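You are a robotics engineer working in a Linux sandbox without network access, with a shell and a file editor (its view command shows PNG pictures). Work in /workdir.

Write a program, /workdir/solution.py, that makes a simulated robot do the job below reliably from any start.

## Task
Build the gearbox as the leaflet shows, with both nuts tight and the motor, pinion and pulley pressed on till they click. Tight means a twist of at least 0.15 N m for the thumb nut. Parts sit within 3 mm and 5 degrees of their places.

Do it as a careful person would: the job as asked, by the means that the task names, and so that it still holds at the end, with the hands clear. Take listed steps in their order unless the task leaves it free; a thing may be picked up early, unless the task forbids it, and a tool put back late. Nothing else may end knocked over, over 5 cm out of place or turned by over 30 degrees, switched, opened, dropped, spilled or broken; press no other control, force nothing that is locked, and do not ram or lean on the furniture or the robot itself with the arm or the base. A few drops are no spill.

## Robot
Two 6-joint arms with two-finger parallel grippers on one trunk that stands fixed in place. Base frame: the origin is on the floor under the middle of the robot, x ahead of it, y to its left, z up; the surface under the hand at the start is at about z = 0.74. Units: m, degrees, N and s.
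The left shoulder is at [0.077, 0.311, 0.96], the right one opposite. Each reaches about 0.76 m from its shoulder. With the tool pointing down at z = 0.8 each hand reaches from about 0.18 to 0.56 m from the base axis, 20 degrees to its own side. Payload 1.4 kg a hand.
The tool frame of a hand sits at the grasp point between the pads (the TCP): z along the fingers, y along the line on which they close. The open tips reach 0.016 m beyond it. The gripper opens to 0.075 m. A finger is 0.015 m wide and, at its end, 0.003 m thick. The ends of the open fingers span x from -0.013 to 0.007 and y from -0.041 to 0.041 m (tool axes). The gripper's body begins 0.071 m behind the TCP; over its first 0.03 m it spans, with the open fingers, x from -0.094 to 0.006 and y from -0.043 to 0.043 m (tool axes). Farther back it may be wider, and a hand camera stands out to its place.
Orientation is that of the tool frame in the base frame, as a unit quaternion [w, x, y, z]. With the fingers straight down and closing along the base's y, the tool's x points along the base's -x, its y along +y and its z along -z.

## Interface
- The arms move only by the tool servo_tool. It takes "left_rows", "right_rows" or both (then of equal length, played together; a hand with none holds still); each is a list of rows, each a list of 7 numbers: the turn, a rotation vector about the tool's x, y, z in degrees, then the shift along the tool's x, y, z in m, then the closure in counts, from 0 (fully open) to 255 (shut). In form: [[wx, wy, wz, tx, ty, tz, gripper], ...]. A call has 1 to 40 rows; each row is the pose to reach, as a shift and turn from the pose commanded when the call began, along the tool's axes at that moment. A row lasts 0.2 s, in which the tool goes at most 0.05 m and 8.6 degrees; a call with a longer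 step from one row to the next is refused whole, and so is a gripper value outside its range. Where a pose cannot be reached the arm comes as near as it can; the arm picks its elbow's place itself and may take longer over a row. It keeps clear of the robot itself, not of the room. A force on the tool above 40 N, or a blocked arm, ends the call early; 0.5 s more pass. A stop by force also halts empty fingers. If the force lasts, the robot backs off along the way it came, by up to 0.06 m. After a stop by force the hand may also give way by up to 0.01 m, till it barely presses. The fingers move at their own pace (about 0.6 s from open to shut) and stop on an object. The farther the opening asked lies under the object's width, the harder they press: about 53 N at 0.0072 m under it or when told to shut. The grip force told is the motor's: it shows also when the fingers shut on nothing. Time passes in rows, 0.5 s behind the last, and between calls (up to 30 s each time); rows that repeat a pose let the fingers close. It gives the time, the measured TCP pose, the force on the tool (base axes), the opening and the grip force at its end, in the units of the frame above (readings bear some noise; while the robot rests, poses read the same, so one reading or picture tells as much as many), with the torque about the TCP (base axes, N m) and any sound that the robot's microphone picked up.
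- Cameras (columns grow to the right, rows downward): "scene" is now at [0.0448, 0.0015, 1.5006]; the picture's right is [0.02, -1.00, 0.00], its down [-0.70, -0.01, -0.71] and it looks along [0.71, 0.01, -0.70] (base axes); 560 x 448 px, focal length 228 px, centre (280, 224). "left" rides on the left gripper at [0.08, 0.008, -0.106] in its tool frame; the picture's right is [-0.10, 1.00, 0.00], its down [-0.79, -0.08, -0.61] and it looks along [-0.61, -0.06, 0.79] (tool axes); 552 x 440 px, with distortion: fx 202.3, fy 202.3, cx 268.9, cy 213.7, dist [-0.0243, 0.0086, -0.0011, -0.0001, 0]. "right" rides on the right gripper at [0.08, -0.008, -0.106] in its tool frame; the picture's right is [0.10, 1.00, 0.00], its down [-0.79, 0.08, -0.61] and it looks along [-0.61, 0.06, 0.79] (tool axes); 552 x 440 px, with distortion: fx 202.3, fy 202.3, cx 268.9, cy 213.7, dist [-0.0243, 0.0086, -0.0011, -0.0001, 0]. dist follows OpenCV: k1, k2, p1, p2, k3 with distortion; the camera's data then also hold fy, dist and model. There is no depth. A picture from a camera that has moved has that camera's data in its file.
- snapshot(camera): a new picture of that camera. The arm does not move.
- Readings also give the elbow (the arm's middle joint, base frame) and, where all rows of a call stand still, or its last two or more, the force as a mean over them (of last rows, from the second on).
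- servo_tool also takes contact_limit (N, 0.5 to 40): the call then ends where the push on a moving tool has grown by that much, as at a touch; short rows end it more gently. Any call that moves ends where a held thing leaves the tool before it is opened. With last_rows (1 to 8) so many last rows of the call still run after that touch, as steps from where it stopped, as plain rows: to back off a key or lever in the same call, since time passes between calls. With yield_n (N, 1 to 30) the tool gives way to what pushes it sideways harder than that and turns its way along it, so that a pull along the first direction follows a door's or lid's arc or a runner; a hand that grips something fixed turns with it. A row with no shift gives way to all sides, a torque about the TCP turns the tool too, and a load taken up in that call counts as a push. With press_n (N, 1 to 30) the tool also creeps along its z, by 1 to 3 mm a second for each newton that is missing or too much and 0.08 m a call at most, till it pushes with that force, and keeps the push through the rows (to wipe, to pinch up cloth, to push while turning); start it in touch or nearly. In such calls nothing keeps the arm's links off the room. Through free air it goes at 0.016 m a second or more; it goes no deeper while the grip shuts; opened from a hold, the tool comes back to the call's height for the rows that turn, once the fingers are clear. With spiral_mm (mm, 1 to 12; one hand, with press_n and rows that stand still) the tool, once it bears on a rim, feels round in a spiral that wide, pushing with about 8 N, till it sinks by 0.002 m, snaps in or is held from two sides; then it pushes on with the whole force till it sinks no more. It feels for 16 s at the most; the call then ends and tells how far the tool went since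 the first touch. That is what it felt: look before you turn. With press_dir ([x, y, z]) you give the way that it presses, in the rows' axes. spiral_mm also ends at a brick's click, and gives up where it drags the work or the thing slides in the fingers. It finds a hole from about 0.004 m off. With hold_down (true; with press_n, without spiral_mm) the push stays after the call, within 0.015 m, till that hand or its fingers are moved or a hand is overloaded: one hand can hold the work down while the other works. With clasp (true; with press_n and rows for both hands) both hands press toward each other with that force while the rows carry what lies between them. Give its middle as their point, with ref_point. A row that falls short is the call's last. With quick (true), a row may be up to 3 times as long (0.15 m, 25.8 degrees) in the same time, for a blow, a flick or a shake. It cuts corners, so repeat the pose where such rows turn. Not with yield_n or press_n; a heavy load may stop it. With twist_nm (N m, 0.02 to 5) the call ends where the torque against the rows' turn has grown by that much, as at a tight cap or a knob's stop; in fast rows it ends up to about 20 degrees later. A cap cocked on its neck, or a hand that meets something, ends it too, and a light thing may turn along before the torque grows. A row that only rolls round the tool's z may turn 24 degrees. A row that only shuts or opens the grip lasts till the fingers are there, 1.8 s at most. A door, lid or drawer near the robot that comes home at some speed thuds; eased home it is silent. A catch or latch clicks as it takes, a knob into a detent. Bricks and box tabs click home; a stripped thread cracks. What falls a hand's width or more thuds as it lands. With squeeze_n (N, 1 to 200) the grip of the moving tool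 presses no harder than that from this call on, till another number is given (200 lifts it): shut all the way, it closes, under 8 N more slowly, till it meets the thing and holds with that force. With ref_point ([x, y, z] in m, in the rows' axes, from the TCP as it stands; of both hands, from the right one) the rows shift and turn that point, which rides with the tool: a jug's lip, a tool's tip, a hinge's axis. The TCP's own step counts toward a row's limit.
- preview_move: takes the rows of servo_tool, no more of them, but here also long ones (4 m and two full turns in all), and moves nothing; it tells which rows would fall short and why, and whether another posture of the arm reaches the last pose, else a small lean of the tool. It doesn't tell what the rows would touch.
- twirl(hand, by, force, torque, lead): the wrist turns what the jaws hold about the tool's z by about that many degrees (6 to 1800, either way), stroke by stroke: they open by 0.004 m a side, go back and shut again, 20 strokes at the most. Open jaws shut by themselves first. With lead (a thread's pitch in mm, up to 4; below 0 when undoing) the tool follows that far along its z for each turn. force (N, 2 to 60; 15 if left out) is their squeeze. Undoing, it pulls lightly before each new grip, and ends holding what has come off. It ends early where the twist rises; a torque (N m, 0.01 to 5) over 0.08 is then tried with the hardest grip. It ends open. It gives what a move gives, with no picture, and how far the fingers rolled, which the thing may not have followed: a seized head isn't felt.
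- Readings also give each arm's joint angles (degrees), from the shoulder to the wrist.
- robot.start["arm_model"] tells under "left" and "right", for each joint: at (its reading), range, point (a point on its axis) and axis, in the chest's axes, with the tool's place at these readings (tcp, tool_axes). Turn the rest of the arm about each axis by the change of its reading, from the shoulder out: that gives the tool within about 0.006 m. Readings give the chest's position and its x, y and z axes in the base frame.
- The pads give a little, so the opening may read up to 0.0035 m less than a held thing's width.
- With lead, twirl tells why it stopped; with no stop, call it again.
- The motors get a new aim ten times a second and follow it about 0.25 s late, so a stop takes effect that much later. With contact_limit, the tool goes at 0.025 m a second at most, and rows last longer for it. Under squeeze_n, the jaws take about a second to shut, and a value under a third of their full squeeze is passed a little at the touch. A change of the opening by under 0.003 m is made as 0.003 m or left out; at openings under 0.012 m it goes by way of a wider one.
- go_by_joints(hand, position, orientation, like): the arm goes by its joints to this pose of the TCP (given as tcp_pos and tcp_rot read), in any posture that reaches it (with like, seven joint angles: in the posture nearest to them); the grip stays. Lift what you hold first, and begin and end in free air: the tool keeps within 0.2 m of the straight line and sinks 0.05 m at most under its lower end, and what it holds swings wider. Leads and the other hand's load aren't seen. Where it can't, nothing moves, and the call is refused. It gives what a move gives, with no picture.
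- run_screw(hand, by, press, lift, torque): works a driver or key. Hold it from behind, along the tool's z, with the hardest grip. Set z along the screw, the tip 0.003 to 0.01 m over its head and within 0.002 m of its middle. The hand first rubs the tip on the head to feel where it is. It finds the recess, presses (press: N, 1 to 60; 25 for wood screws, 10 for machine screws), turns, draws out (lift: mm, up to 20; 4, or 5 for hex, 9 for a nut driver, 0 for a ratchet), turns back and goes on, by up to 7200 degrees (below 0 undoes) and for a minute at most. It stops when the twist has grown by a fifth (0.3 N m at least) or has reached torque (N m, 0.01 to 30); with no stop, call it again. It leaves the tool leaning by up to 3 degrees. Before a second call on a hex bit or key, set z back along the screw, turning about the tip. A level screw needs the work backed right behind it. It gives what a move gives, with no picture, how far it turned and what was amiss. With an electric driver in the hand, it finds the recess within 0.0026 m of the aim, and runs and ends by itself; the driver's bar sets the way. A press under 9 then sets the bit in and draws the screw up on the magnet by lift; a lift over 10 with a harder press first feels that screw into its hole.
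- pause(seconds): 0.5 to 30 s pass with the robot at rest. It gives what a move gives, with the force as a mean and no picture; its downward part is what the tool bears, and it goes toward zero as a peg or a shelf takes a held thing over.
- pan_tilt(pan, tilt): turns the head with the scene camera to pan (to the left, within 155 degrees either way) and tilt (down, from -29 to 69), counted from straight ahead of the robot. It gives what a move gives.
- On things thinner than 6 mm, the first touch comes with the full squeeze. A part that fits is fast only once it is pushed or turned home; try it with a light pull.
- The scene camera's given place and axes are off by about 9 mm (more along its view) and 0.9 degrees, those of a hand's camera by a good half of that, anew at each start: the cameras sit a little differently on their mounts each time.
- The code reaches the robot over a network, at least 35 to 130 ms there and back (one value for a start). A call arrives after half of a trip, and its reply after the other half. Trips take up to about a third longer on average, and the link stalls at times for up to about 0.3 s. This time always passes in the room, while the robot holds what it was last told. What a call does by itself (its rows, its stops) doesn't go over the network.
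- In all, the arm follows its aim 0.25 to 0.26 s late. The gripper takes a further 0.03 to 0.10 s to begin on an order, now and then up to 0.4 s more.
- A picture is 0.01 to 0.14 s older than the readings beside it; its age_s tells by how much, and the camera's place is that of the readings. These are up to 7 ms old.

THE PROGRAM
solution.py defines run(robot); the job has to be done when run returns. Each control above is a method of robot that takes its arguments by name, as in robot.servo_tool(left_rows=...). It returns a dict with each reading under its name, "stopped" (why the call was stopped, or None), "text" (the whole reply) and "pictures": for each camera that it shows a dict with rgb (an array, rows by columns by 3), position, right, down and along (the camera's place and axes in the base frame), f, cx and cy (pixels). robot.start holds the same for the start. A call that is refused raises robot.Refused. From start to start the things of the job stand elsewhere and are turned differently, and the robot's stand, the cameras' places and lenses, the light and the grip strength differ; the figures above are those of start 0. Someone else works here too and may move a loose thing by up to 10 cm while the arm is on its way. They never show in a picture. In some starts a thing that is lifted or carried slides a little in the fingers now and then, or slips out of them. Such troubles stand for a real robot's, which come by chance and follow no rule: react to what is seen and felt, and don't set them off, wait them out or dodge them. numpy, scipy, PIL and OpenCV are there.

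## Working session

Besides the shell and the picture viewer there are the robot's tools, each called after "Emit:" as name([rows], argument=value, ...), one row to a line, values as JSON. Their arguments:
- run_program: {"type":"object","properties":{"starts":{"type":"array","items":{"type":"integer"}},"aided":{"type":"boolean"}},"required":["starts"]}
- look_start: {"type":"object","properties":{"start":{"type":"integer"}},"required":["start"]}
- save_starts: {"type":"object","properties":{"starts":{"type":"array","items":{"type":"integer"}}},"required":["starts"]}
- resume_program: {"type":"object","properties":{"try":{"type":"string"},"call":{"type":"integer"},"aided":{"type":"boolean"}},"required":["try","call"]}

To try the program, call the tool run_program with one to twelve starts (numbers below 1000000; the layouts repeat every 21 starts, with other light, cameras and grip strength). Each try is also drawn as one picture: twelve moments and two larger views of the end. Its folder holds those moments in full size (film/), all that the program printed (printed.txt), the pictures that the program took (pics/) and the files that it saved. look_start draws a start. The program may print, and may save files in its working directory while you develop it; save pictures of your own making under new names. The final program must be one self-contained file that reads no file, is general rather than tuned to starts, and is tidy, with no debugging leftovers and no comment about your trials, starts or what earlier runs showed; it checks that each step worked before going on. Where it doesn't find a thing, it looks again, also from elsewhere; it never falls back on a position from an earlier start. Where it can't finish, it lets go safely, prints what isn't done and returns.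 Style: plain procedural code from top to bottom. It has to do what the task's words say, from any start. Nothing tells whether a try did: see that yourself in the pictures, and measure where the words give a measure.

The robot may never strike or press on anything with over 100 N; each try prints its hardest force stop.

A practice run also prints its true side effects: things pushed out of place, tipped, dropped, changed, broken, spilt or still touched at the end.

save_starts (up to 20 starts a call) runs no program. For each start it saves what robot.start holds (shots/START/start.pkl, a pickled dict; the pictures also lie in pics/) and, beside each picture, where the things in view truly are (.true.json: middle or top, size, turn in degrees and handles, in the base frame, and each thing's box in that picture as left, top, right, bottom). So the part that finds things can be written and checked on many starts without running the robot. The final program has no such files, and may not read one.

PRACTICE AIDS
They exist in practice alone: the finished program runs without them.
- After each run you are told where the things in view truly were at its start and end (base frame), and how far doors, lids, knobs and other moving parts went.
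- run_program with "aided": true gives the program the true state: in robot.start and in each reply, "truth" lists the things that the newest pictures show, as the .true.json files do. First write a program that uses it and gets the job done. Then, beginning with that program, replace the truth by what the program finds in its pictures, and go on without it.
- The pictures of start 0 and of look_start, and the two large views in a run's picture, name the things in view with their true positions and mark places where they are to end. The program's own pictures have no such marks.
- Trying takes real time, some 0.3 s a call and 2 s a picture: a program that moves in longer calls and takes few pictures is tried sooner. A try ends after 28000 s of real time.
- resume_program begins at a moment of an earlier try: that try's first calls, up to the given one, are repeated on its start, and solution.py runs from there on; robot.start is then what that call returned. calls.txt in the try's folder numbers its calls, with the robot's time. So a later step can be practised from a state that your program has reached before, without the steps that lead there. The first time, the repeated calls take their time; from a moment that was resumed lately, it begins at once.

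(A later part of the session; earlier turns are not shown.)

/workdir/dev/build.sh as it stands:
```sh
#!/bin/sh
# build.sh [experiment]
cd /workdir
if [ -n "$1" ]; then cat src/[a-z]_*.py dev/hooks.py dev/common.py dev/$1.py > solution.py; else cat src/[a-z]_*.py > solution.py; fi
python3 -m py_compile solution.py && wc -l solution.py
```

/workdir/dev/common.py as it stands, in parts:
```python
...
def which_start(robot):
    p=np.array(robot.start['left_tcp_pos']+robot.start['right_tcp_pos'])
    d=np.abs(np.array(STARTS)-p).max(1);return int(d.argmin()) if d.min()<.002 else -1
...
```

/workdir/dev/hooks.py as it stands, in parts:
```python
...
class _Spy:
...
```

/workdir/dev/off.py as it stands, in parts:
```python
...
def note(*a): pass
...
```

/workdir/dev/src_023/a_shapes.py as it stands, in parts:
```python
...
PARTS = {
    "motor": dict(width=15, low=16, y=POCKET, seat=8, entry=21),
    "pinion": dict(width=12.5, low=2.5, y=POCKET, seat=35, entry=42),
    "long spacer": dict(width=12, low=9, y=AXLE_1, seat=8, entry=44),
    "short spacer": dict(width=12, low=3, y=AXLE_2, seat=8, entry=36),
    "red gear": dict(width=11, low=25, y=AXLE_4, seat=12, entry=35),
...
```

```bash
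cd /workdir; cat dev/hooks.py | head -120; cat dev/common.py | head -40; sed -n 140,260p src/b_state.py
```

```text
# ---- development logging
import pickle as _pk, time as _tm, traceback as _tb
np.set_printoptions(precision=2,suppress=True,linewidth=220)
_LOG=[];_TXT=open('dev.txt','w',buffering=1)
_T0=_tm.perf_counter();_W={}
def note(*a): print('[%d %.0f %.0f]'%(len(_LOG),job.get('reply',{}).get('clock',0),_tm.perf_counter()-_T0),*a,file=_TXT)
class _Spy:
    def __init__(s,robot): s.r=robot;s.start=robot.start;s.Refused=robot.Refused;s.f=open('log.pkl','wb');s.add('start',{},robot.start)
    def add(s,n,k,r):
        r=dict(r)
        if n!='start' and 'pictures' in r: r['pictures']={c:{a:b for a,b in p.items() if a!='rgb'} for c,p in r['pictures'].items()}
        _LOG.append(n);_pk.dump((n,k,r,{h:arms[h].get('aim') for h in arms}),s.f);s.f.flush()
        if 'truth' in r: job['truth']=r['truth']
    def __getattr__(s,n):
        def f(**k):
            t=_tm.perf_counter();r=getattr(s.r,n)(**k);t=_tm.perf_counter()-t;_W[n]=_W.get(n,0)+t;s.add(n,k,dict(r,wall=t))
            if r.get('heard'): note('HEARD',r['heard'])
            if r.get('stopped') or 'reach' in r.get('text',''): note('STOP',r.get('stopped'),[l for l in r['text'].split('\n') if 'reach' in l])
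            return r
        return f
TRUE={'blue gear':(-85,245,0),'white gear':(-3,245,0),'yellow gear':(79,245,0),'motor':(-95,165,0),'pinion':(-35,165,8),'long spacer':(25,165,0),'short spacer':(85,165,0),'bridge':(100,2.5,10),
 'first nut':(-95,-170,0),'second nut':(-35,-170,0),'first sleeve':(25,-170,0),'second sleeve':(85,-170,0),'red gear':(-85,-245,0),'pulley':(10,-245,0)}
TN={'blue gear':'blue double gear','white gear':'white double gear','yellow gear':'yellow double gear','motor':'gearbox motor','pinion':'pinion gear','bridge':'bridge bar','first nut':'thumb nut','second nut':'thumb nut','first sleeve':'pillar sleeve','second sleeve':'pillar sleeve','red gear':'red output gear','pulley':'output pulley'}
def truth(name):
    c=carried(where(name),(0,0,height_of(name)/2))
    ts=[(np.array(t['centre'])*1000-(550,25,765),t['tilt'],t['yaw']) for t in job.get('truth',[]) if t['name']==TN.get(name,name)]
    if not ts: return ''
    t=min(ts,key=lambda t:np.linalg.norm(t[0]-c))
    return 'err %s tilt %s yaw %s'%(c-t[0],t[1],t[2])
def lean_of(name): return np.degrees(where(name)[:2,2])
def note_status(tag,h,name):
    r=job['reply'];note('   '+tag,offset_of(name),'F',r[h+'_ft_force'],'M',r[h+'_moment'],'lead',np.degrees(arms[h]['aim']-arms[h]['angles']),'gap %.1f'%arms[h]['gap'],r[h+'_finger_force'])
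def note_held(h,name,seen):
    note('   held',np.round(seen,2).tolist(),offset_of(name),'tilt',lean_of(name),'yaw %.1f'%heading_of(where(name)),'in hand',frames[name]['local'][:3,3],'%.1f'%np.degrees(np.arctan2(-frames[name]['local'][0,2],-frames[name]['local'][2,2])),truth(name))
def note_misses(h,v):
    job["views"]=job.get("views",[])[-1:]+[v]*int(v["sound"])
    bad=[(n,*np.round(agreement([v],n),2).tolist()) for n in PARTS if frames[n]['solids'] and agreement([v],n)[1]>=12 and agreement([v],n)[0]<.35]
    if bad: note('      unseen',h,bad)
def check_survey():
    for n in PARTS:
        ts=[TRUE[m] for m in TRUE if m==n or ('nut' in n and 'nut' in m) or ('sleeve' in n and 'sleeve' in m)]
        e=min(np.linalg.norm(where(n)[:3,3]-t) for t in ts)
        if e>5 or not frames[n]['solids']: note('SURVEY OFF',n,e)
def which_start(robot):
    p=np.array(robot.start['left_tcp_pos']+robot.start['right_tcp_pos'])
    d=np.abs(np.array(STARTS)-p).max(1);return int(d.argmin()) if d.min()<.002 else -1
STARTS=[[0.2649, 0.4615, 0.9813, 0.2963, -0.1529, 1.0037], [0.2627, 0.4589, 1.0257, 0.2643, -0.4631, 0.9826], [0.2643, 0.4625, 0.9799, 0.2629, -0.4659, 0.9803], [0.2638, 0.4624, 0.9794, 0.2624, -0.4654, 0.9837], [0.2626, 0.4612, 0.9801, 0.2928, -0.1595, 0.9818], [0.2647, 0.4627, 1.0117, 0.2638, -0.4642, 1.0111], [0.2644, 0.4621, 0.9793, 0.2602, -0.4634, 0.9796], [0.2623, 0.4608, 0.9791, 0.2627, -0.4664, 0.9795], [0.2637, 0.4619, 0.9798, 0.2631, -0.4657, 0.9807], [0.2639, 0.4624, 0.9799, 0.2627, -0.4655, 0.9789], [0.2635, 0.4616, 0.9805, 0.2623, -0.466, 0.9804], [0.2633, 0.4613, 0.9796, 0.2622, -0.4653, 1.0071], [0.2648, 0.4631, 1.0139, 0.2625, -0.4663, 0.9808], [0.2637, 0.4621, 0.9787, 0.2609, -0.4628, 1.032], [0.262, 0.4596, 1.0054, 0.263, -0.4657, 0.9835], [0.2623, 0.4599, 1.0062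, 0.2605, -0.4639, 0.979], [0.2641, 0.4628, 0.9802, 0.2601, -0.4622, 1.011], [0.2642, 0.4622, 0.9801, 0.2626, -0.466, 0.9796], [0.2625, 0.4598, 1.0216, 0.2622, -0.4651, 0.9835], [0.2625, 0.4598, 1.0264, 0.2635, -0.4647, 0.9805]]
def note_fit(h,deg,share,surprise,fing):
    if deg>.1 or share<.62 or surprise>3.5 or fing: note('      fit',h,deg,'%.2f %.1f'%(share,surprise),np.round(fing,2))

def tool_shift(hand):
    return frames[hand]["errors"][12:]


def located(name):
    """A frame's pose on the bench, and how it twists with the filter's state."""
    if name is None:
        return np.eye(4), np.zeros((6, len(belief["covariance"])))
    frame = frames[name]
    parent, twists = located(frame["parent"])
    if name in HANDS:
        local, own = forward(name, arms[name]["angles"] + joint_errors(name))
        local = pose(tool_shift(name)) @ local
        twists[:, frame["slot"]] = own_twists(parent, parent) @ np.c_[own, own, np.eye(6, 3)]
    else:
        local = frame["local"]
        if "slot" in frame:
            twists[:, frame["slot"]] = own_twists(parent, parent @ local)
    return parent @ local, twists


def own_twists(parent, child):
    twists = np.kron(np.eye(2), parent[:3, :3])
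    twists[:3, 3:] = cross_matrix(child[:3, 3]) @ parent[:3, :3]
    return twists


def where(name, seen_from=None):
    return inverse(located(seen_from)[0]) @ located(name)[0]


def step_of(name, own):
    """The change of the filter's state that moves one frame alone."""
    change = np.zeros(len(belief["covariance"]))
    change[frames[name]["slot"]] = own
    return change


def nudge(change):
    for name, frame in frames.items():
        if name in HANDS:
            frame["errors"] = frame["errors"] + change[frame["slot"]]
        elif "slot" in frame:
            step, local = change[frame["slot"]], frame["local"]
            frame["local"] = pose(local[:3, 3] + step[:3], turn(step[3:]) @ local[:3, :3])


def relative(name, other):
    """A frame's pose in another, and how that pose changes with the filter's state."""
    (child, child_twists), (parent, parent_twists) = located(name), located(other)
    slopes = np.linalg.solve(own_twists(parent, child), child_twists - parent_twists)
    return inverse(parent) @ child, slopes


def attach(name, parent):
    local, slopes = relative(name, parent)
    change = np.eye(len(belief["covariance"]))
    change[frames[name]["slot"]] = slopes
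    belief["covariance"] = change @ belief["covariance"] @ change.T
    frames[name].update(parent=parent, local=local)


def constrain(name, other, goal, sigmas):
    """Tells the filter that a frame lies at that pose in another, where the sigmas are finite."""
    local, slopes = relative(name, other)
    miss = difference(goal, local)
    told = np.isfinite(sigmas)
    slopes, covariance = slopes[told], belief["covariance"]
    expected = slopes @ covariance @ slopes.T + np.diag(np.square(sigmas[told]))
    gain = np.linalg.solve(expected, slopes @ covariance).T
    belief["covariance"] = covariance - gain @ expected @ gain.T
    nudge(gain @ miss[told])


def remembered():
    return {name: dict(frame) for name, frame in frames.items()}, belief["covariance"].copy()


def recall(memory):
    frames.clear()
    frames.update({name: dict(frame) for name, frame in memory[0].items()})
    belief["covariance"] = memory[1].copy()


def load_of(hand):
    return [name for name in PARTS if frames[name]["parent"] == hand]


def lose(name):
    frames[name].update(parent=None, solids=[])


def known(name):
    return bool(frames[name]["solids"])


def seat_of(name):
    return where("plate") @ pose((0, PARTS[name]["y"], PARTS[name]["seat"]))


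def offset_of(name):
    """How far a part's foot is from its seat."""
    return where(name)[:3, 3] - seat_of(name)[:3, 3]


def tipped_over(name):
    return tipping_of(where(name)) > 20


def standing(name):
    """A part's place, with its turn only if that matters."""
    place = where(name)
    turned = name in ("bridge", "motor") and not tipped_over(name)
    return pose(place[:3, 3]) @ yawed(heading_of(place) if turned else 0)
```

```bash
cd /workdir; cat src/c_vision.py
```

```text
# ---------------------------------------------------------------- pictures

# log(red / green), log(blue / green) and log(brightness / the board's) of each stuff: on
# upright faces, which mirror the green board, on top faces, and the spread of both.
COLOURS = {
    "room": ((0.08, -0.17, 0.2), (0.08, -0.17, 0.2), (0.08, 0.13, 0.5)),
    "finger": ((0.02, -0.17, -1.05), (0.02, -0.17, -1.05), (0.08, 0.12, 0.35)),
    "board": ((0.3, -0.41, -0.6), (-0.34, -0.44, 0.0), (0.11, 0.13, 0.25)),
    "label": ((0.02, -0.16, 0.25), (0.02, -0.16, 0.25), (0.08, 0.13, 0.6)),
    "wood": ((0.15, -0.45, -0.3), (0.15, -0.35, 0.3), (0.09, 0.15, 0.4)),
    "metal": ((-0.1, -0.2, -0.1), (0.02, -0.04, 0.33), (0.07, 0.08, 0.22)),
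    "steel": ((-0.05, -0.17, -0.1), (0.0, -0.05, 0.3), (0.1, 0.14, 0.5)),
    "mirror": ((-0.28, -0.45, -0.4), (0.0, -0.03, 0.5), (0.17, 0.18, 0.3)),
    "chrome": ((-0.1, -0.2, -0.1), (0.02, -0.04, 0.1), (0.08, 0.09, 0.6)),
    "hole": ((-0.1, -0.2, -0.4), (-0.1, -0.2, -0.4), (0.25, 0.25, 0.6)),
    "terminal": ((-0.4, -0.25, -0.7), (-0.4, -0.25, -0.7), (0.3, 0.15, 0.6)),
    "black": ((-0.15, -0.25, -1.35), (0.02, -0.04, -0.5), (0.12, 0.12, 0.33)),
    "grey": ((-0.12, -0.16, -0.45), (-0.03, -0.05, 0.2), (0.07, 0.08, 0.22)),
    "white": ((-0.04, -0.16, 0.0), (0.0, -0.02, 0.6), (0.05, 0.08, 0.25)),
    "brass": ((-0.03, -1.15, -0.6), (0.18, -0.9, -0.15), (0.13, 0.33, 0.28)),
    "yellow": ((0.2, -1.2, -0.4), (0.11, -1.2, 0.3), (0.08, 0.24, 0.3)),
    "orange": ((0.62, -0.8, -0.8), (0.5, -0.66, 0.1), (0.16, 0.16, 0.3)),
    "red": ((1.15, -0.23, -0.7), (1.02, -0.1, -0.28), (0.27, 0.11, 0.3)),
    "blue": ((-0.43, 0.43, -0.55), (-0.43, 0.47, -0.05), (0.14, 0.13, 0.3)),
    "teal": ((-0.72, -0.41, -0.84), (-0.8, -0.37, -0.25), (0.17, 0.09, 0.35)),
}


def tints(light):
    """The measures of COLOURS, from linear light."""
    levels = 255 * np.maximum(light, 0) ** 0.45 + 12
    red, green, blue = np.moveaxis(np.log(levels), -1, 0)
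    return np.stack([red - green, blue - green, np.log(levels.mean(-1))], -1)


def likeness(tint, stuff, top):
    mean, sigma = COLOURS[stuff][top], COLOURS[stuff][2]
    return 1 / (1 + (np.square((tint - mean) / sigma).sum(-1) / 8) ** 2)


def make_view(camera, picture):
    light = cv2.GaussianBlur((picture["rgb"] / 255).astype(np.float32) ** 2.2, (0, 0), 0.6)
    tint = tints(light)
    green = (tint[..., 0] < -0.13) & (tint[..., 1] < -0.2) & (tint[..., 0] - tint[..., 1] > -0.15)
    tint[..., 2] -= np.median(tint[green, 2]) if green.any() else 0
    return dict(frame=camera + " camera", light=light, tint=tint, green=green,
                focal=np.array([picture["f"], picture.get("fy", picture["f"])]),
                centre=np.array([picture["cx"], picture["cy"]]),
                lens=np.array(picture.get("dist", np.zeros(5)), float))


def distorted(view, flat):
    k1, k2, p1, p2, k3 = view["lens"]
    x, y = flat[..., 0], flat[..., 1]
    r2 = np.minimum(x * x + y * y, 4)
    k = 1 + r2 * (k1 + r2 * (k2 + r2 * k3))
    return np.stack([x * k + 2 * p1 * x * y + p2 * (r2 + 2 * x * x),
                     y * k + 2 * p2 * x * y + p1 * (r2 + 2 * y * y)], -1)


def project(view, eye, points):
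    seen = (points - eye[:3, 3]) @ eye[:3, :3]
    flat = seen[..., :2] / np.maximum(seen[..., 2:], 1)
    return distorted(view, flat) * view["focal"] + view["centre"]


def rays(view, eye, pixels):
    flat = goal = (pixels - view["centre"]) / view["focal"]
    for _ in range(4):
        flat = flat + goal - distorted(view, flat)
    return unit(np.c_[flat, np.ones(len(flat))] @ eye[:3, :3].T)


def in_picture(view, pixels, margin=6):
    size = np.array(view["green"].shape[::-1])
    return ((pixels > margin) & (pixels < size - 1 - margin)).all(-1)


def scenery(left_out=()):
    """All solids, each with its frame's name and pose."""
    return [(name, place, shape) for name, frame in frames.items()
            if frame["solids"] and name not in left_out
            for place in [where(name)] for shape in frame["solids"]]


def obstacles(*left_out):
    """The solids on the bench, the board first, without the hands and what they hold."""
    held = [name for name, frame in frames.items() if frame["parent"] in HANDS]
    return scenery((*HANDS, *held, *left_out))


def cast(origin, directions, solids, swell=0.0):
    """Distance, solid number and face normal of each ray's first hit."""
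    depth, hit = np.full(len(directions), np.inf), np.full(len(directions), -1)
    normal = np.zeros_like(directions)
    for number, (_, place, shape) in enumerate(solids):
        offset = carried(place, shape["middle"]) - origin
        outside = offset @ offset - (shape["radius"] + 4) ** 2
        near = np.flatnonzero(directions @ offset > (np.sqrt(outside) if outside > 0 else -np.inf))
        if not len(near) or (shape["stuff"] == "lens" and outside < 0):
            continue
        normals = shape["planes"][:, :3] @ place[:3, :3].T
        margin = 2.5 if shape["stuff"] == "hand" else swell
        height = normals @ (origin - place[:3, 3]) + shape["planes"][:, 3] - margin
        slope = directions[near] @ normals.T + 1e-12
        entries = np.where(slope < 0, -height / slope, -np.inf)
        entry = entries.max(1)
        leave = np.where(slope > 0, -height / slope, np.inf).min(1)
        first = (0 < entry) & (entry < np.minimum(leave, depth[near]))
        depth[near[first]], hit[near[first]] = entry[first], number
        normal[near[first]] = normals[entries[first].argmax(1)]
    return depth, hit, normal


def subset(table, kept):
    return {key: column[kept] for key, column in table.items()}


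def outline_points(shape, eye, focal):
    """Points, directions and stretch numbers along the edges that a solid shows to the eye."""
    planes, lines = shape["planes"], shape["lines"]
    front = planes[:, :3] @ eye + planes[:, 3] > 0
    sharp = (planes[lines[:, 2], :3] * planes[lines[:, 3], :3]).sum(1) < 0.6
    one, two = front[lines[:, 2]], front[lines[:, 3]]
    lines = lines[(one != two) | (one & sharp & (shape["stuff"] != "finger"))]
    starts = shape["corners"][lines[:, 0]]
    spans = shape["corners"][lines[:, 1]] - starts
    step = min(np.linalg.norm(eye - shape["middle"]), 300) / focal * (2 + shape["radius"] / 100)
    ends = np.cumsum(np.r_[0, np.linalg.norm(spans, axis=1)])
    marks = np.arange(step / 2, ends[-1], step)
    line = np.searchsorted(ends, marks) - 1
    share = (marks - ends[line]) / (ends[line + 1] - ends[line])
    x, y, _ = ((starts + spans / 2 - shape["middle"]) / shape["half"]).T
    stretch = 4 * lines[:, 4] + 2 * (x + 0.9 * y > 0) + (y > 0.9 * x)
    return starts[line] + share[:, None] * spans[line], unit(spans)[line], stretch[line]


def expected_edges(view, solids):
    """The edge points that should show in the picture, with what lies on either side."""
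    eye, pieces = where(view["frame"]), []
    for number, (_, place, shape) in enumerate(solids):
        local, along, stretch = outline_points(shape, carried(inverse(place), eye[:3, 3]),
                                               view["focal"][0])
        pieces.append((local, carried(place, local), along @ place[:3, :3].T,
                       np.full(len(local), number), 12 * number + stretch))
    edges = dict(zip(("local", "point", "along", "solid", "stretch"),
                     map(np.concatenate, zip(*pieces))))
    edges["pixel"] = project(view, eye, edges["point"])
    sight = edges["point"] - eye[:3, 3]
    edges = subset(edges, in_picture(view, edges["pixel"]) & (sight @ eye[:3, 2] > 20))
    sight = edges["point"] - eye[:3, 3]
    depth = cast(eye[:3, 3], unit(sight), solids, -0.2)[0]
    edges = subset(edges, depth > np.linalg.norm(sight, axis=1) - 0.4)
    along = unit(project(view, eye, edges["point"] + 0.1 * edges["along"]) - edges["pixel"])
    edges["across"] = along[:, ::-1] * (1, -1)
    beside = [edges["pixel"] + s * edges["across"] for s in (-0.7, 0.7, -2.2, 2.2)]
    _, hit, normal = cast(eye[:3, 3], rays(view, eye, np.vstack(beside)), solids)
    stuff = np.array([shape["stuff"] for _, _, shape in solids] + ["room"])[hit].reshape(4, -1)
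    normal = normal.reshape(4, -1, 3)
    edges["stuff"], edges["top"] = stuff[:2].T, normal[:2, :, 2].T > 0.7
    edges["clean"] = (stuff[:2] == stuff[2:]).all(0)
    edges["frame"] = np.array([list(frames).index(name) for name, _, _ in solids])[edges["solid"]]
    rough = np.array([shape["rough"] for _, _, shape in solids])[edges["solid"]]
    edges["rough"] = np.hypot(rough, 60 / np.linalg.norm(edges["point"] - eye[:3, 3], axis=1))
    dark = np.isin(stuff[:2], ("black", "finger")).all(0)
    marked = (stuff[0] != stuff[1]) | ((normal[0] * normal[1]).sum(1) < 0.6)
    return subset(edges, marked & ~dark & ~np.isin(stuff, ("hand", "lens")).any(0))


def sampled(image, pixels):
    pixels = pixels.astype(np.float32)
    return cv2.remap(image, pixels[..., 0], pixels[..., 1], cv2.INTER_CUBIC,
                     borderMode=cv2.BORDER_REPLICATE)


def find_edges(view, edges, reach):
    """For each expected point, the offsets of the three likeliest edges across it."""
    widest = int(reach.max() + 3)
    offsets = np.arange(-widest, widest + 0.1, 0.5)
    across = edges["across"]
    line = edges["pixel"][:, None] + offsets[:, None] * across[:, None]
    aside = 0.8 * across[:, None, ::-1] * (1, -1)
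    profile = (sampled(view["light"], line + aside) + sampled(view["light"], line - aside)) / 2
    slope = np.linalg.norm(profile[:, 2:] - profile[:, :-2], axis=2)
    before, peak, after = slope[:, 2:-4], slope[:, 3:-3], slope[:, 4:-2]
    offsets = offsets[4:-4]
    score = peak * 115 / (np.abs(profile[:, 4:-4]).mean(2) + 0.01) ** 0.55
    score *= (peak > before) & (peak >= after) & (np.abs(offsets) <= reach[:, None])
    colours = np.array([[COLOURS[stuff] for stuff in pair] for pair in edges["stuff"]])
    means = np.where(edges["top"][..., None], colours[:, :, 1], colours[:, :, 0])
    sigma = np.linalg.norm(np.hypot(colours[:, :, 2], np.ptp(colours[:, :, :2], axis=2) / 2), axis=1)
    contrast = (means[:, 1] - means[:, 0]) / sigma
    strength = np.square(contrast).sum(1, keepdims=True)
    tint = tints(profile)
    shown = ((tint[:, 8:] - tint[:, :-8]) * (contrast / sigma)[:, None]).sum(2) / (strength + 1e-6)
    score *= np.where(strength > 4, np.clip((shown - 0.08) / 0.3, 0, 1), 1)
    best = np.argsort(-score, axis=1)[:, :3]
    found = offsets + 0.25 * (before - after) / np.minimum(before - 2 * peak + after, -1e-9)
    found, score = np.take_along_axis(found, best, 1), np.take_along_axis(score, best, 1)
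    return np.where((score > 0.3 * score[:, :1]) & (score > 4), found, 1e3)


def edge_slopes(view, edges):
    """Where the edge points now fall, across their edges, and how that hangs on the state."""
    eye, eye_twists = located(view["frame"])
    moved = np.zeros(len(edges["frame"]))
    slopes = np.zeros((len(moved), len(belief["covariance"])))
    for number in np.unique(edges["frame"]):
        own = edges["frame"] == number
        place, twists = located(list(frames)[number])
        points, across = carried(place, edges["local"][own]), edges["across"][own]
        moved[own] = ((project(view, eye, points) - edges["pixel"][own]) * across).sum(1)
        seen = (points - eye[:3, 3]) @ eye[:3, :3]
        pull = across * view["focal"] / seen[:, 2:]
        pull = np.c_[pull, -(pull * seen[:, :2]).sum(1) / seen[:, 2]] @ eye[:3, :3].T
        slopes[own] = np.c_[pull, np.cross(points, pull)] @ (twists - eye_twists)
    return moved, slopes


def fit(view, first_step=None, earlier=False):
    """Corrects the filter by a picture, and notes its edge points with their misses in pixels."""
    prior = posterior = belief["covariance"]
    change = np.zeros(len(prior)) if first_step is None else first_step
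    nudge(change)
    for widest in (8, 5, 3, 1.7, 1, 0.5):
        edges = expected_edges(view, scenery(ARM_FRAMES) + view["hands"] if earlier else scenery())
        if not len(edges["frame"]):
            miss = np.zeros(0)
            break
        slopes = edge_slopes(view, edges)[1]
        sigma = np.sqrt(((slopes @ prior) * slopes).sum(1) + 0.25)
        if sigma.max() < 0.7 * widest:
            continue
        sigma = np.minimum(sigma, widest)
        found = find_edges(view, edges, 2.5 * sigma + 1.7)
        scale = sigma * edges["rough"]
        trust = np.where(edges["clean"], 1, 0.25) * weights_of(edges) / scale ** 2
        trust[(sigma > 2.5) & ~np.isin(edges["stuff"], ("board", "finger")).any(1)] *= 0.2
        for slack in (2, 1.5, 1, 1, 1):
            moved, slopes = edge_slopes(view, edges)
            misses = moved[:, None] - found
            miss = misses[np.arange(len(misses)), np.abs(misses).argmin(1)]
            weight = trust / (1 + (miss / (scale * slack)) ** 2) ** 2
            information = slopes.T @ (slopes * weight[:, None])
            posterior = np.linalg.solve(np.eye(len(prior)) + prior @ information, prior)
            step = posterior @ (information @ change - slopes.T @ (weight * miss)) - change
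            nudge(step)
            change = change + step
    belief["covariance"] = (posterior + posterior.T) / 2
    view.update(eye=where(view["frame"]), edges=dict(edges, miss=miss / edges["rough"]))


def weights_of(edges):
    """Points along one stretch of an edge share their errors, and so count for less."""
    _, stretch, count = np.unique(edges["stretch"], return_inverse=True, return_counts=True)
    return 1 / (1 + count[stretch] / 10)


def edges_of(view, *names):
    numbers = [list(frames).index(name) for name in names]
    return subset(view["edges"], np.isin(view["edges"]["frame"], numbers))


def agreement(views, *names):
    """The share of some frames' edge points that the pictures bear out, and their number."""
    tables = [edges_of(view, *names) for view in views]
    borne = sum(weights_of(edges) @ (np.abs(edges["miss"]) < 0.7) for edges in tables)
    total = sum(weights_of(edges).sum() for edges in tables)
    return borne / max(total, 1e-6), sum(len(edges["miss"]) for edges in tables)


def likeliest_step(views, name, sigmas):
    """Of many changes of a part's pose, the one under which most of its edges show."""
    draws = np.random.default_rng(0).normal(size=(4000, 6)) * np.linspace(0, 1.3, 4000)[:, None]
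    slot, shown, weights = frames[name]["slot"], [], []
    for view in views:
        edges = edges_of(view, name)
        if len(edges["miss"]):
            moved, slopes = edge_slopes(view, edges)
            moved = moved + (draws * sigmas) @ slopes[:, slot].T
            found = find_edges(view, edges, np.minimum(2.5 * moved.std(0) + 3, 40))
            misses = np.abs(moved[..., None] - found).min(2)
            shown.append(1 / (1 + (misses / 1.5 / edges["rough"]) ** 2))
            weights.append(weights_of(edges))
    support = np.average(np.hstack(shown), 1, np.hstack(weights))
    return step_of(name, sigmas * draws[np.argmax(support - 0.01 * np.square(draws) @ (sigmas > 0))])


def best_shift(image, template):
    """By how many pixels a template fits best off the middle of an image."""
    fits = cv2.matchTemplate(image.astype(np.float32), template.astype(np.float32), cv2.TM_CCOEFF_NORMED)
    return np.array(cv2.minMaxLoc(fits)[3]) - np.array(fits.shape[::-1]) // 2


def board_mark(view):
    """A point of the board, and the pixel at which the green of the picture puts it."""
    eye, green, solids = where(view["frame"]), view["green"][::4, ::4], scenery()
    pixels = np.argwhere(np.ones_like(green))[:, ::-1] * 4.0
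    sight = rays(view, eye, pixels)
    depth, hit, _ = cast(eye[:3, 3], sight, solids)
    expected = np.flatnonzero(hit == 0) if (hit == 0).any() else np.zeros(1, int)
    spot = expected[np.argmin(np.square(pixels[expected] - pixels[expected].mean(0)).sum(1))]
    shift = 4 * best_shift(green, (hit == 0).reshape(green.shape)[10:-10, 10:-10])
    return "board", eye[:3, 3] + min(depth[spot], 500) * sight[spot], pixels[spot] + shift


def finger_mark(view, name):
    """A fingertip, and the pixel at which the dark wedge in the picture puts it."""
    eye, place = where(view["frame"]), where(name)
    pixel = project(view, eye, carried(place, TIP))
    window = np.argwhere(np.ones((41, 41)))[:, ::-1] + pixel.round() - 20
    hit = cast(eye[:3, 3], rays(view, eye, window), [(name, place, shape) for shape in finger(name[1])])[1]
    dark = -np.minimum(view["tint"][..., 2], -0.3)
    around = cv2.getRectSubPix(dark.astype(np.float32), (101, 101), tuple(pixel.round()))
    return name, TIP, pixel + best_shift(around, (hit >= 0).reshape(41, 41))


def coarse_step(view, fingers):
    """The change of state that lays the board and the fingers roughly over their pictures."""
    names, points, pixels = zip(board_mark(view), *(finger_mark(view, name) for name in fingers))
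    marks = dict(frame=np.repeat([list(frames).index(name) for name in names], 2),
                 local=np.repeat(points, 2, 0), pixel=np.repeat(pixels, 2, 0),
                 across=np.tile(np.eye(2), (len(names), 1)))
    moved, slopes = edge_slopes(view, marks)
    gain = belief["covariance"] @ slopes.T
    return -gain @ np.linalg.solve(slopes @ gain + np.eye(len(moved)), moved)
```

```bash
cd /workdir; cat > dev/x8.py <<'E'
_run=run
_fit_part=fit_part;_press=press;_goes={};_low=PARTS['motor']['low']
def fit_part(name):
    _goes[name]=_goes.get(name,0)+1
    PARTS['motor']['low']=12.5 if _goes[name]==1 else _low
    if _goes[name]>4: raise SystemExit
    return _fit_part(name)
def press(hand,name):
    if name=='motor' or _goes[name]>1: _press(hand,name)
_build=build
def build(name):
    return name in ('motor','pinion') and _build(name)
def run(robot):
    k=which_start(robot);robot=_Spy(robot);note('start',k)
    try: _run(robot)
    except SystemExit: note('gave up')
    except Exception: note(_tb.format_exc());raise
    note(_W)
E
sh dev/build.sh x8
```

```text
2226 solution.py
```

Emit:
run_program(starts=[55,19,37,26], aided=true)

```text
start 55: the program ran to its end; ended at 351 s after 206 calls; force stops 0; side effects: none; picture: runs/027_start55/film.png
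truly, at the start (base frame, m): white double gear middle [0.547, 0.27, 0.772], turned -90.0 degrees; yellow double gear middle [0.629, 0.27, 0.772], turned -90.0 degrees; blue double gear middle [0.465, 0.27, 0.772], turned -90.0 degrees; red output gear middle [0.465, -0.22, 0.79], turned -90.0 degrees; long spacer middle [0.575, 0.19, 0.774], turned -90.0 degrees; short spacer middle [0.635, 0.19, 0.77], turned -90.0 degrees; pillar sleeve middle [0.575, -0.145, 0.785], turned -90.0 degrees; pillar sleeve middle [0.635, -0.145, 0.785], turned -90.0 degrees; bridge bar middle [0.65, 0.028, 0.777], turned -90.0 degrees; gearbox motor middle [0.455, 0.19, 0.782], turned -90.0 degrees; pinion gear middle [0.515, 0.19, 0.778], turned -90.0 degrees; thumb nut middle [0.455, -0.145, 0.772], turned -90.0 degrees; thumb nut middle [0.515, -0.145, 0.772], turned -90.0 degrees; output pulley middle [0.56, -0.22, 0.771], turned -90.0 degrees
truly, at the end (base frame, m): white double gear middle [0.547, 0.27, 0.772], turned -90.0 degrees; blue double gear middle [0.465, 0.27, 0.772], turned -90.0 degrees; red output gear middle [0.465, -0.22, 0.79], turned -90.0 degrees; long spacer middle [0.575, 0.19, 0.774], turned -90.0 degrees; short spacer middle [0.635, 0.19, 0.77], turned -90.0 degrees; pillar sleeve middle [0.575, -0.145, 0.785], turned -90.0 degrees; pillar sleeve middle [0.635, -0.145, 0.785], turned -90.0 degrees; bridge bar middle [0.65, 0.028, 0.777], turned -90.0 degrees; gearbox motor middle [0.544, 0.09, 0.79], turned -90.0 degrees; pinion gear middle [0.515, 0.19, 0.778], turned -90.0 degrees; thumb nut middle [0.455, -0.145, 0.772], turned -90.0 degrees; thumb nut middle [0.515, -0.145, 0.772], turned -90.0 degrees; output pulley middle [0.56, -0.22, 0.771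], turned -90.0 degrees; gearbox plate middle [0.545, 0.027, 0.797], turned -90.0 degrees; gearbox board middle [0.55, 0.025, 0.759], turned -90.0 degrees; gearbox leaflet middle [0.825, 0.042, 0.873], turned -93.0 degrees

start 19: the program ran to its end; ended at 259 s after 148 calls; force stops 0; side effects: none; picture: runs/027_start19/film.png
truly, at the start (base frame, m): white double gear middle [0.547, 0.27, 0.772], turned -90.0 degrees; yellow double gear middle [0.629, 0.27, 0.772], turned -90.0 degrees; blue double gear middle [0.465, 0.27, 0.772], turned -90.0 degrees; red output gear middle [0.465, -0.22, 0.79], turned -90.0 degrees; long spacer middle [0.575, 0.19, 0.774], turned -90.0 degrees; short spacer middle [0.635, 0.19, 0.77], turned -90.0 degrees; pillar sleeve middle [0.575, -0.145, 0.785], turned -90.0 degrees; pillar sleeve middle [0.635, -0.145, 0.785], turned -90.0 degrees; bridge bar middle [0.65, 0.028, 0.777], turned -90.0 degrees; gearbox motor middle [0.455, 0.19, 0.782], turned -90.0 degrees; pinion gear middle [0.515, 0.19, 0.778], turned -90.0 degrees; thumb nut middle [0.455, -0.145, 0.772], turned -90.0 degrees; thumb nut middle [0.515, -0.145, 0.772], turned -90.0 degrees; output pulley middle [0.56, -0.22, 0.771], turned -90.0 degrees
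truly, at the end (base frame, m): white double gear middle [0.547, 0.27, 0.772], turned -90.0 degrees; yellow double gear middle [0.629, 0.27, 0.772], turned -90.0 degrees; blue double gear middle [0.465, 0.27, 0.772], turned -90.0 degrees; red output gear middle [0.465, -0.22, 0.79], turned -90.0 degrees; long spacer middle [0.575, 0.19, 0.774], turned -90.0 degrees; short spacer middle [0.635, 0.19, 0.77], turned -90.0 degrees; pillar sleeve middle [0.575, -0.145, 0.785], turned -90.0 degrees; pillar sleeve middle [0.635, -0.145, 0.785], turned -90.0 degrees; bridge bar middle [0.65, 0.028, 0.777], turned -90.0 degrees; gearbox motor middle [0.545, 0.09, 0.79], turned -90.0 degrees; pinion gear middle [0.545, 0.09, 0.805], turned -109.0 degrees; thumb nut middle [0.455, -0.145, 0.772], turned -90.0 degrees; thumb nut middle [0.515, -0.145, 0.772], turned -90.0 degrees; output pulley middle [0.56, -0.22, 0.771], turned -90.0 degrees; gearbox plate middle [0.545, 0.027, 0.797], turned -90.0 degrees; gearbox board middle [0.55, 0.025, 0.759], turned -90.0 degrees
Not done: long spacer, short spacer, red gear, blue gear, yellow gear, white gear, first sleeve, second sleeve, bridge, first nut, second nut, pulley.

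start 37: the program ran to its end; ended at 277 s after 155 calls; force stops 0; side effects: none; picture: runs/027_start37/film.png
truly, at the start (base frame, m): white double gear middle [0.547, 0.27, 0.772], turned -90.0 degrees; yellow double gear middle [0.629, 0.27, 0.772], turned -90.0 degrees; blue double gear middle [0.465, 0.27, 0.772], turned -90.0 degrees; red output gear middle [0.465, -0.22, 0.79], turned -90.0 degrees; long spacer middle [0.575, 0.19, 0.774], turned -90.0 degrees; pillar sleeve middle [0.575, -0.145, 0.785], turned -90.0 degrees; pillar sleeve middle [0.635, -0.145, 0.785], turned -90.0 degrees; bridge bar middle [0.65, 0.027, 0.777], turned -90.0 degrees; gearbox motor middle [0.455, 0.19, 0.782], turned -90.0 degrees; pinion gear middle [0.515, 0.19, 0.778], turned -90.0 degrees; thumb nut middle [0.455, -0.145, 0.772], turned -90.0 degrees; thumb nut middle [0.515, -0.145, 0.772], turned -90.0 degrees; output pulley middle [0.56, -0.22, 0.771], turned -90.0 degrees; gearbox plate middle [0.545, 0.028, 0.797], turned -90.0 degrees; gearbox board middle [0.55, 0.025, 0.759], turned -90.0 degrees
truly, at the end (base frame, m): white double gear middle [0.547, 0.27, 0.772], turned -90.0 degrees; yellow double gear middle [0.629, 0.27, 0.772], turned -90.0 degrees; blue double gear middle [0.465, 0.27, 0.772], turned -90.0 degrees; red output gear middle [0.465, -0.22, 0.79], turned -90.0 degrees; long spacer middle [0.575, 0.19, 0.774], turned -90.0 degrees; short spacer middle [0.635, 0.19, 0.77], turned -90.0 degrees; pillar sleeve middle [0.575, -0.145, 0.785], turned -90.0 degrees; pillar sleeve middle [0.635, -0.145, 0.785], turned -90.0 degrees; bridge bar middle [0.65, 0.027, 0.777], turned -90.0 degrees; gearbox motor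 middle [0.544, 0.09, 0.79], turned -90.0 degrees; pinion gear middle [0.544, 0.09, 0.805], turned -118.0 degrees; thumb nut middle [0.455, -0.145, 0.772], turned -90.0 degrees; thumb nut middle [0.515, -0.145, 0.772], turned -90.0 degrees; output pulley middle [0.56, -0.22, 0.771], turned -90.0 degrees; gearbox plate middle [0.545, 0.027, 0.797], turned -90.0 degrees; gearbox board middle [0.55, 0.025, 0.759], turned -90.0 degrees
Not done: long spacer, short spacer, red gear, blue gear, yellow gear, white gear, first sleeve, second sleeve, bridge, first nut, second nut, pulley.

start 26: the program ran to its end; ended at 291 s after 161 calls; force stops 0; side effects: none; picture: runs/027_start26/film.png
truly, at the start (base frame, m): white double gear middle [0.547, 0.27, 0.772], turned -90.0 degrees; yellow double gear middle [0.629, 0.27, 0.772], turned -90.0 degrees; blue double gear middle [0.465, 0.27, 0.772], turned -90.0 degrees; red output gear middle [0.465, -0.22, 0.79], turned -90.0 degrees; long spacer middle [0.575, 0.19, 0.774], turned -90.0 degrees; short spacer middle [0.635, 0.19, 0.77], turned -90.0 degrees; pillar sleeve middle [0.575, -0.145, 0.785], turned -90.0 degrees; pillar sleeve middle [0.635, -0.145, 0.785], turned -90.0 degrees; bridge bar middle [0.65, 0.027, 0.777], turned -90.0 degrees; gearbox motor middle [0.455, 0.19, 0.782], turned -90.0 degrees; pinion gear middle [0.515, 0.19, 0.778], turned -90.0 degrees; thumb nut middle [0.455, -0.145, 0.772], turned -90.0 degrees; thumb nut middle [0.515, -0.145, 0.772], turned -90.0 degrees; output pulley middle [0.56, -0.22, 0.771], turned -90.0 degrees
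truly, at the end (base frame, m): white double gear middle [0.547, 0.27, 0.772], turned -90.0 degrees; yellow double gear middle [0.629, 0.27, 0.772], turned -90.0 degrees; blue double gear middle [0.465, 0.27, 0.772], turned -90.0 degrees; red output gear middle [0.465, -0.22, 0.79], turned -90.0 degrees; long spacer middle [0.575, 0.19, 0.774], turned -90.0 degrees; short spacer middle [0.635, 0.19, 0.77], turned -90.0 degrees; pillar sleeve middle [0.575, -0.145, 0.785], turned -90.0 degrees; pillar sleeve middle [0.635, -0.145, 0.785], turned -90.0 degrees; bridge bar middle [0.65, 0.027, 0.777], turned -90.0 degrees; gearbox motor middle [0.545, 0.09, 0.79], turned -90.0 degrees; pinion gear middle [0.545, 0.09, 0.805], turned -118.0 degrees; thumb nut middle [0.455, -0.145, 0.772], turned -90.0 degrees; thumb nut middle [0.515, -0.145, 0.772], turned -90.0 degrees; output pulley middle [0.56, -0.22, 0.771], turned -90.0 degrees; gearbox plate middle [0.545, 0.027, 0.797], turned -90.0 degrees; gearbox board middle [0.55, 0.025, 0.759], turned -90.0 degrees
Not done: long spacer, short spacer, red gear, blue gear, yellow gear, white gear, first sleeve, second sleeve, bridge, first nut, second nut, pulley.
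```

```bash
cd /workdir; awk '/===== motor/{f=1} f' runs/027_start55/dev.txt | grep -v "  fit \|watch\|settle\|unseen" | sed 's/ lead .*//' | cut -c1-210 | head -100
```

```text
[21 52 71] ===== motor left tilt 26 180.0 -90 True
[25 67 82]    refit motor 0.85 [-0.6 -0.5 -0. ]
[28 72 86] pick [-95.18 164.72  -0.  ] off [ 0.06  0.02 -0.24]
[29 74 89] gap 13.899999999999999 57.2
[33 80 100]    held [[0.85, 54.0], [0.82, 28.0]] [-0.36  1.18 18.58] tilt [ 0.28 -0.14] yaw -89.9 in hand [10.39 -0.09 26.72] 25.8 err [-0.37  0.13  0.58] tilt 1 yaw -89.0
[36 86 107]    down [ 0.76 -1.47 12.58] F [3.5, -0.1, 2.3] M [-0.05, 0.04, -0.03]
[37 89 122]    wiggle [-0.18  1.67  3.2 ] F [6.9, -2.3, 1.8] M [0.05, 0.04, -0.02]
[38 90 127]    seat [-0.1   1.75  2.31] F [4.2, -1.2, 5.0] M [0.09, -0.05, 0.05]
[40 96 153]    press 9 [-1.03  1.17  0.95] F [-2.2, -0.4, 8.8] M [0.11, 0.04, 0.03]
[41 97 156]    press 14 [-0.99  2.65 -0.18] F [0.6, -0.5, 14.1] M [0.13, 0.07, 0.08]
[42 98 160]    press 19 [-2.06  2.65 -1.64] F [-1.6, 0.4, 17.3] M [0.07, 0.05, -0.01]
[43 99 163]    press 24 [-3.87  4.35 -4.27] F [3.4, -1.2, 23.9] M [0.17, 0.07, 0.05]
[44 99 169] STOP stopped in row 6 (left hand): the arm was blocked (hand on something outside); the commanded pose is now the measured one []
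[44 100 169]    press 31 [-0.45 -0.24  2.25] F [-1.7, 0.9, 3.5] M [0.01, 0.04, 0.01]
[45 100 175] STOP stopped in row 4 (left hand): the arm was blocked (hand on something outside); the commanded pose is now the measured one []
[45 102 175]    press 38 [-0.66 -0.54  2.01] F [-11.1, 2.9, 1.8] M [-0.06, -0.02, 0.01]
[50 108 205]    refit motor 0.49 [-1.8  0.4 -0.6]
[50 108 205]    held [[0.56, 22.0], [0.88, 8.0]] [ 0.09 -0.55  2.71] tilt [-0.    0.59] yaw -90.3 in hand [10.59 -0.09 26.52] 25.3 err [-0.05  0.61  0.71] tilt 0 yaw -90.0
[51 113 219]    wiggle [0.29 0.07 2.32] F [-2.8, -0.2, 6.4] M [-0.02, -0.01, 0.06]
[53 119 239]    press 9 [0.34 0.88 0.59] F [2.1, -1.1, 12.4] M [0.05, -0.05, 0.01]
[54 120 243]    press 14 [-0.34  0.87 -0.57] F [0.9, 0.2, 17.7] M [0.07, -0.01, 0.04]
[55 121 248]    press 19 [-0.75  1.79 -2.05] F [0.2, -0.1, 20.8] M [0.1, -0.09, 0.07]
[56 122 253]    press 24 [-3.86  2.45 -4.68] F [-0.5, -0.1, 26.7] M [0.08, -0.03, -0.01]
[57 122 258] STOP stopped in row 4 (left hand): the arm was blocked (hand on something outside); the commanded pose is now the measured one []
[57 123 258]    press 31 [-0.2  -1.28  2.77] F [-6.8, 3.0, 1.5] M [0.02, -0.04, 0.03]
[58 123 263] STOP stopped in row 4 (left hand): the arm was blocked (hand on something outside); the commanded pose is now the measured one []
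[58 124 263]    press 38 [-0.38 -1.76  2.47] F [-10.5, 1.6, 1.8] M [-0.05, -0.01, -0.02]
[63 130 293]    refit motor 0.57 [-1.1 -0.   0.9]
[63 130 293]    held [[0.53, 26.0], [0.88, 8.0]] [ 0.2  -0.32  2.9 ] tilt [0.23 0.31] yaw -90.2 in hand [10.72 -0.09 26.29] 25.0 err [0.11 0.74 0.9 ] tilt 1 yaw -90.0
[64 135 307]    wiggle [-0.08 -0.16  2.29] F [-5.6, 2.0, 5.5] M [-0.05, -0.03, 0.03]
[66 141 328]    press 9 [0.02 1.31 0.57] F [-6.3, 1.6, 11.9] M [0.01, -0.06, 0.02]
[67 142 331]    press 14 [-0.44  1.24 -0.12] F [3.8, -1.8, 17.2] M [0.06, -0.14, -0.02]
[68 143 335]    press 19 [-1.82  1.44 -1.88] F [0.0, -0.2, 21.3] M [0.05, -0.03, 0.0]
[69 144 339]    press 24 [-3.69  2.76 -4.02] F [0.4, 0.2, 24.9] M [0.08, 0.02, 0.0]
[70 144 345] STOP stopped in row 5 (left hand): the arm was blocked (hand on something outside); the commanded pose is now the measured one []
[70 146 345]    press 31 [ 0.14 -1.06  3.07] F [-4.8, 1.7, 2.3] M [0.0, 0.02, -0.02]
[71 146 350] STOP stopped in row 4 (left hand): the arm was blocked (hand on something outside); the commanded pose is now the measured one []
[71 147 350]    press 38 [-0.31 -0.49  2.96] F [-11.6, 3.8, 1.6] M [-0.05, -0.06, 0.0]
[76 153 379]    held [[0.75, 25.0], [0.65, 8.0]] [ 0.12 -0.26  2.89] tilt [0.06 0.48] yaw -90.1 in hand [10.7  -0.08 26.28] 24.9 err [-0.02  0.84  0.89] tilt 1 yaw -90.0
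[80 157 391] LEFT motor 1 [ 0.04 -0.01  1.98] [-0.4   0.56] fast False err [-0.23  0.09  0.98] tilt 0 yaw -89.0
[80 157 391]    plan value 11.3
[80 157 391] ===== motor left tilt 36 -0.0 -90 True
[86 167 399]    refit motor 0.73 [-0.  -0.5  0. ]
[90 174 403] pick [-5.01 65.05  9.97] off [-0.05 -0.12 -0.91]
[91 175 406] gap 13.700000000000001 57.0
[92 176 409]    seat [0.07 1.04 0.87] F [-2.5, 0.1, 4.3] M [0.08, 0.01, 0.06]
[94 180 431] HEARD snap
[94 181 431]    press 9 [-0.95  1.26 -1.39] F [3.9, 0.0, 7.9] M [-0.07, -0.15, -0.01]
[99 187 455]    refit motor 0.86 [-0.1 -0.1 -1. ]
[99 187 455]    held [[0.58, 17.0], [0.56, 14.0]] [0.42 1.68 0.94] tilt [-0.01 -4.48] yaw -90.0 in hand [13.53 -0.06 28.65] 40.6 err [-0.69  0.22  0.89] tilt 0 yaw -90.0
[103 192 463] LEFT motor 1 [0.38 1.07 1.69] [-0.11 -2.24] fast True err [0.25 0.26 1.67] tilt 0 yaw -90.0
[103 192 463]    plan value 11.0
[103 192 463] ===== motor left tilt 36 -0.0 -90 True
[109 201 470] pick [-4.72 65.91  9.67] off [-0.21 -0.64 -0.06]
[110 202 473] gap 13.700000000000001 57.0
[111 203 477]    seat [1.19 2.44 1.32] F [6.9, -0.4, 4.8] M [0.23, 0.12, -0.01]
[113 209 497]    press 9 [ 0.43  2.5  -0.74] F [1.2, -0.4, 8.2] M [0.1, 0.15, -0.01]
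[114 210 501]    press 14 [ 0.29  3.98 -2.31] F [3.4, -1.7, 13.8] M [0.12, 0.1, 0.01]
[115 211 505]    press 19 [-0.54  5.   -3.47] F [2.7, -1.4, 18.0] M [0.14, 0.18, 0.06]
[116 212 508]    press 24 [-3.58  2.96 -5.42] F [-0.8, 1.8, 21.5] M [-0.01, -0.04, 0.06]
[117 214 515]    press 31 [-1.44  3.97 -2.88] F [-5.0, -0.2, 13.0] M [0.05, 0.0, 0.05]
[118 214 519] STOP stopped in row 5 (left hand): the arm was blocked; the commanded pose is now the measured one []
[118 215 519]    press 38 [-0.27 -0.74  0.53] F [-5.0, 3.0, 3.0] M [-0.07, -0.02, -0.03]
[123 221 542]    held [[0.85, 21.0], [1.0, 13.0]] [0.49 0.36 0.25] tilt [ 0.12 -0.61] yaw -89.9 in hand [15.98  0.03 30.37] 38.5 err [-0.53  0.01  0.25] tilt 0 yaw -90.0
[124 225 557]    wiggle [ 0.27  0.81 -0.25] F [-0.4, -0.4, 6.3] M [0.03, 0.19, 0.04]
[126 230 578]    press 9 [ 0.23  2.01 -2.01] F [3.1, -1.4, 11.9] M [0.05, 0.1, 0.08]
[127 232 582]    press 14 [-0.75  2.04 -3.5 ] F [3.9, -0.6, 17.0] M [0.05, 0.06, 0.0]
[128 232 586]    press 19 [-2.96  3.83 -6.24] F [2.7, -0.2, 19.8] M [0.07, 0.12, 0.03]
[129 234 590]    press 24 [-4.36  3.02 -7.84] F [1.9, -0.1, 24.2] M [0.03, 0.11, 0.04]
[130 234 597] STOP stopped in row 5 (left hand): the arm was blocked; the commanded pose is now the measured one []
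[130 235 597]    press 31 [ 0.24 -0.43  0.01] F [-2.3, 1.2, 3.0] M [0.06, 0.02, 0.0]
[131 235 602] STOP stopped in row 4 (left hand): the arm was blocked; the commanded pose is now the measured one []
[131 236 602]    press 38 [-0.03 -0.77 -0.31] F [-6.3, 1.7, 3.0] M [-0.05, 0.04, -0.07]
[136 242 628]    held [[0.86, 21.0], [1.0, 14.0]] [0.38 0.38 0.16] tilt [ 0.14 -0.52] yaw -89.9 in hand [15.91  0.04 30.3 ] 38.6 err [-0.63  0.04  0.15] tilt 0 yaw -90.0
[137 246 639]    wiggle [ 0.12  0.94 -0.83] F [-3.7, 0.4, 7.1] M [-0.09, 0.1, 0.16]
[139 252 658]    press 9 [ 0.14  2.18 -2.21] F [2.5, 0.9, 11.0] M [-0.05, 0.13, 0.14]
[140 253 662]    press 14 [-1.75  2.55 -3.76] F [-3.6, 1.0, 14.5] M [0.01, 0.02, 0.09]
[141 254 665]    press 19 [-3.21  2.95 -5.97] F [1.9, -0.1, 20.2] M [-0.01, 0.15, -0.01]
[142 255 669]    press 24 [-4.59  2.98 -7.92] F [-0.4, 0.9, 24.8] M [-0.09, 0.01, 0.1]
[143 255 675] STOP stopped in row 5 (left hand): the arm was blocked; the commanded pose is now the measured one []
[143 256 675]    press 31 [-0.15 -0.64  0.02] F [0.1, 0.4, 3.7] M [0.05, 0.06, 0.0]
[144 256 679] STOP stopped in row 4 (left hand): the arm was blocked; the commanded pose is now the measured one []
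[144 258 679]    press 38 [-0.28 -1.02 -0.54] F [-6.6, 1.7, 1.7] M [-0.13, 0.03, -0.08]
[149 264 705]    held [[0.9, 19.0], [1.0, 13.0]] [0.33 0.46 0.1 ] tilt [ 0.4  -0.55] yaw -89.9 in hand [15.7   0.05 29.72] 38.6 err [-0.58  0.1   0.1 ] tilt 0 yaw -90.0
[153 268 715] LEFT motor 1 [-0.1   0.29  0.85] [-0.81 -0.98] fast False err [-0.38 -0.19  0.85] tilt 0 yaw -90.0
[153 268 715]    plan value 11.6
[153 268 715] ===== motor left tilt 36 -0.0 -90 True
[159 276 722]    refit motor 0.59 [ 0.1 -0.7  0. ]
[163 284 727] pick [-5.12 65.11  8.8 ] off [ 0.94 -0.23  1.1 ]
[164 285 731] gap 13.700000000000001 56.8
[165 286 735]    seat [0.67 2.24 0.31] F [0.9, -0.3, 3.8] M [0.11, -0.01, 0.05]
[167 291 756]    press 9 [-0.07  3.12 -1.45] F [-6.6, -0.1, 7.8] M [0.15, 0.06, 0.09]
[168 292 760]    press 14 [-0.18  3.95 -2.53] F [1.2, -1.6, 12.8] M [0.15, 0.15, 0.18]
[169 293 765]    press 19 [-1.64  3.82 -4.1 ] F [1.8, -0.6, 18.3] M [0.09, 0.13, 0.11]
[170 294 770]    press 24 [-4.73  2.78 -6.64] F [0.2, 0.8, 21.5] M [0.07, -0.08, 0.09]
[171 296 779]    press 31 [-1.19  2.4  -3.  ] F [2.3, -0.4, 13.4] M [0.09, -0.03, 0.08]
[172 296 785] STOP stopped in row 5 (left hand): the arm was blocked; the commanded pose is now the measured one []
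[172 298 785]    press 38 [-0.71 -1.   -0.  ] F [-5.8, 1.2, 2.5] M [-0.06, 0.03, -0.04]
[177 304 808]    held [[0.61, 20.0], [1.0, 14.0]] [0.01 0.27 0.19] tilt [ 0.15 -0.3 ] yaw -89.7 in hand [15.29  0.   29.43] 37.0 err [-0.   -0.02  0.19] tilt 0 yaw -90.0
[178 308 819]    wiggle [-0.11  0.87 -0.77] F [-1.7, 2.0, 6.0] M [-0.08, 0.07, 0.08]
```

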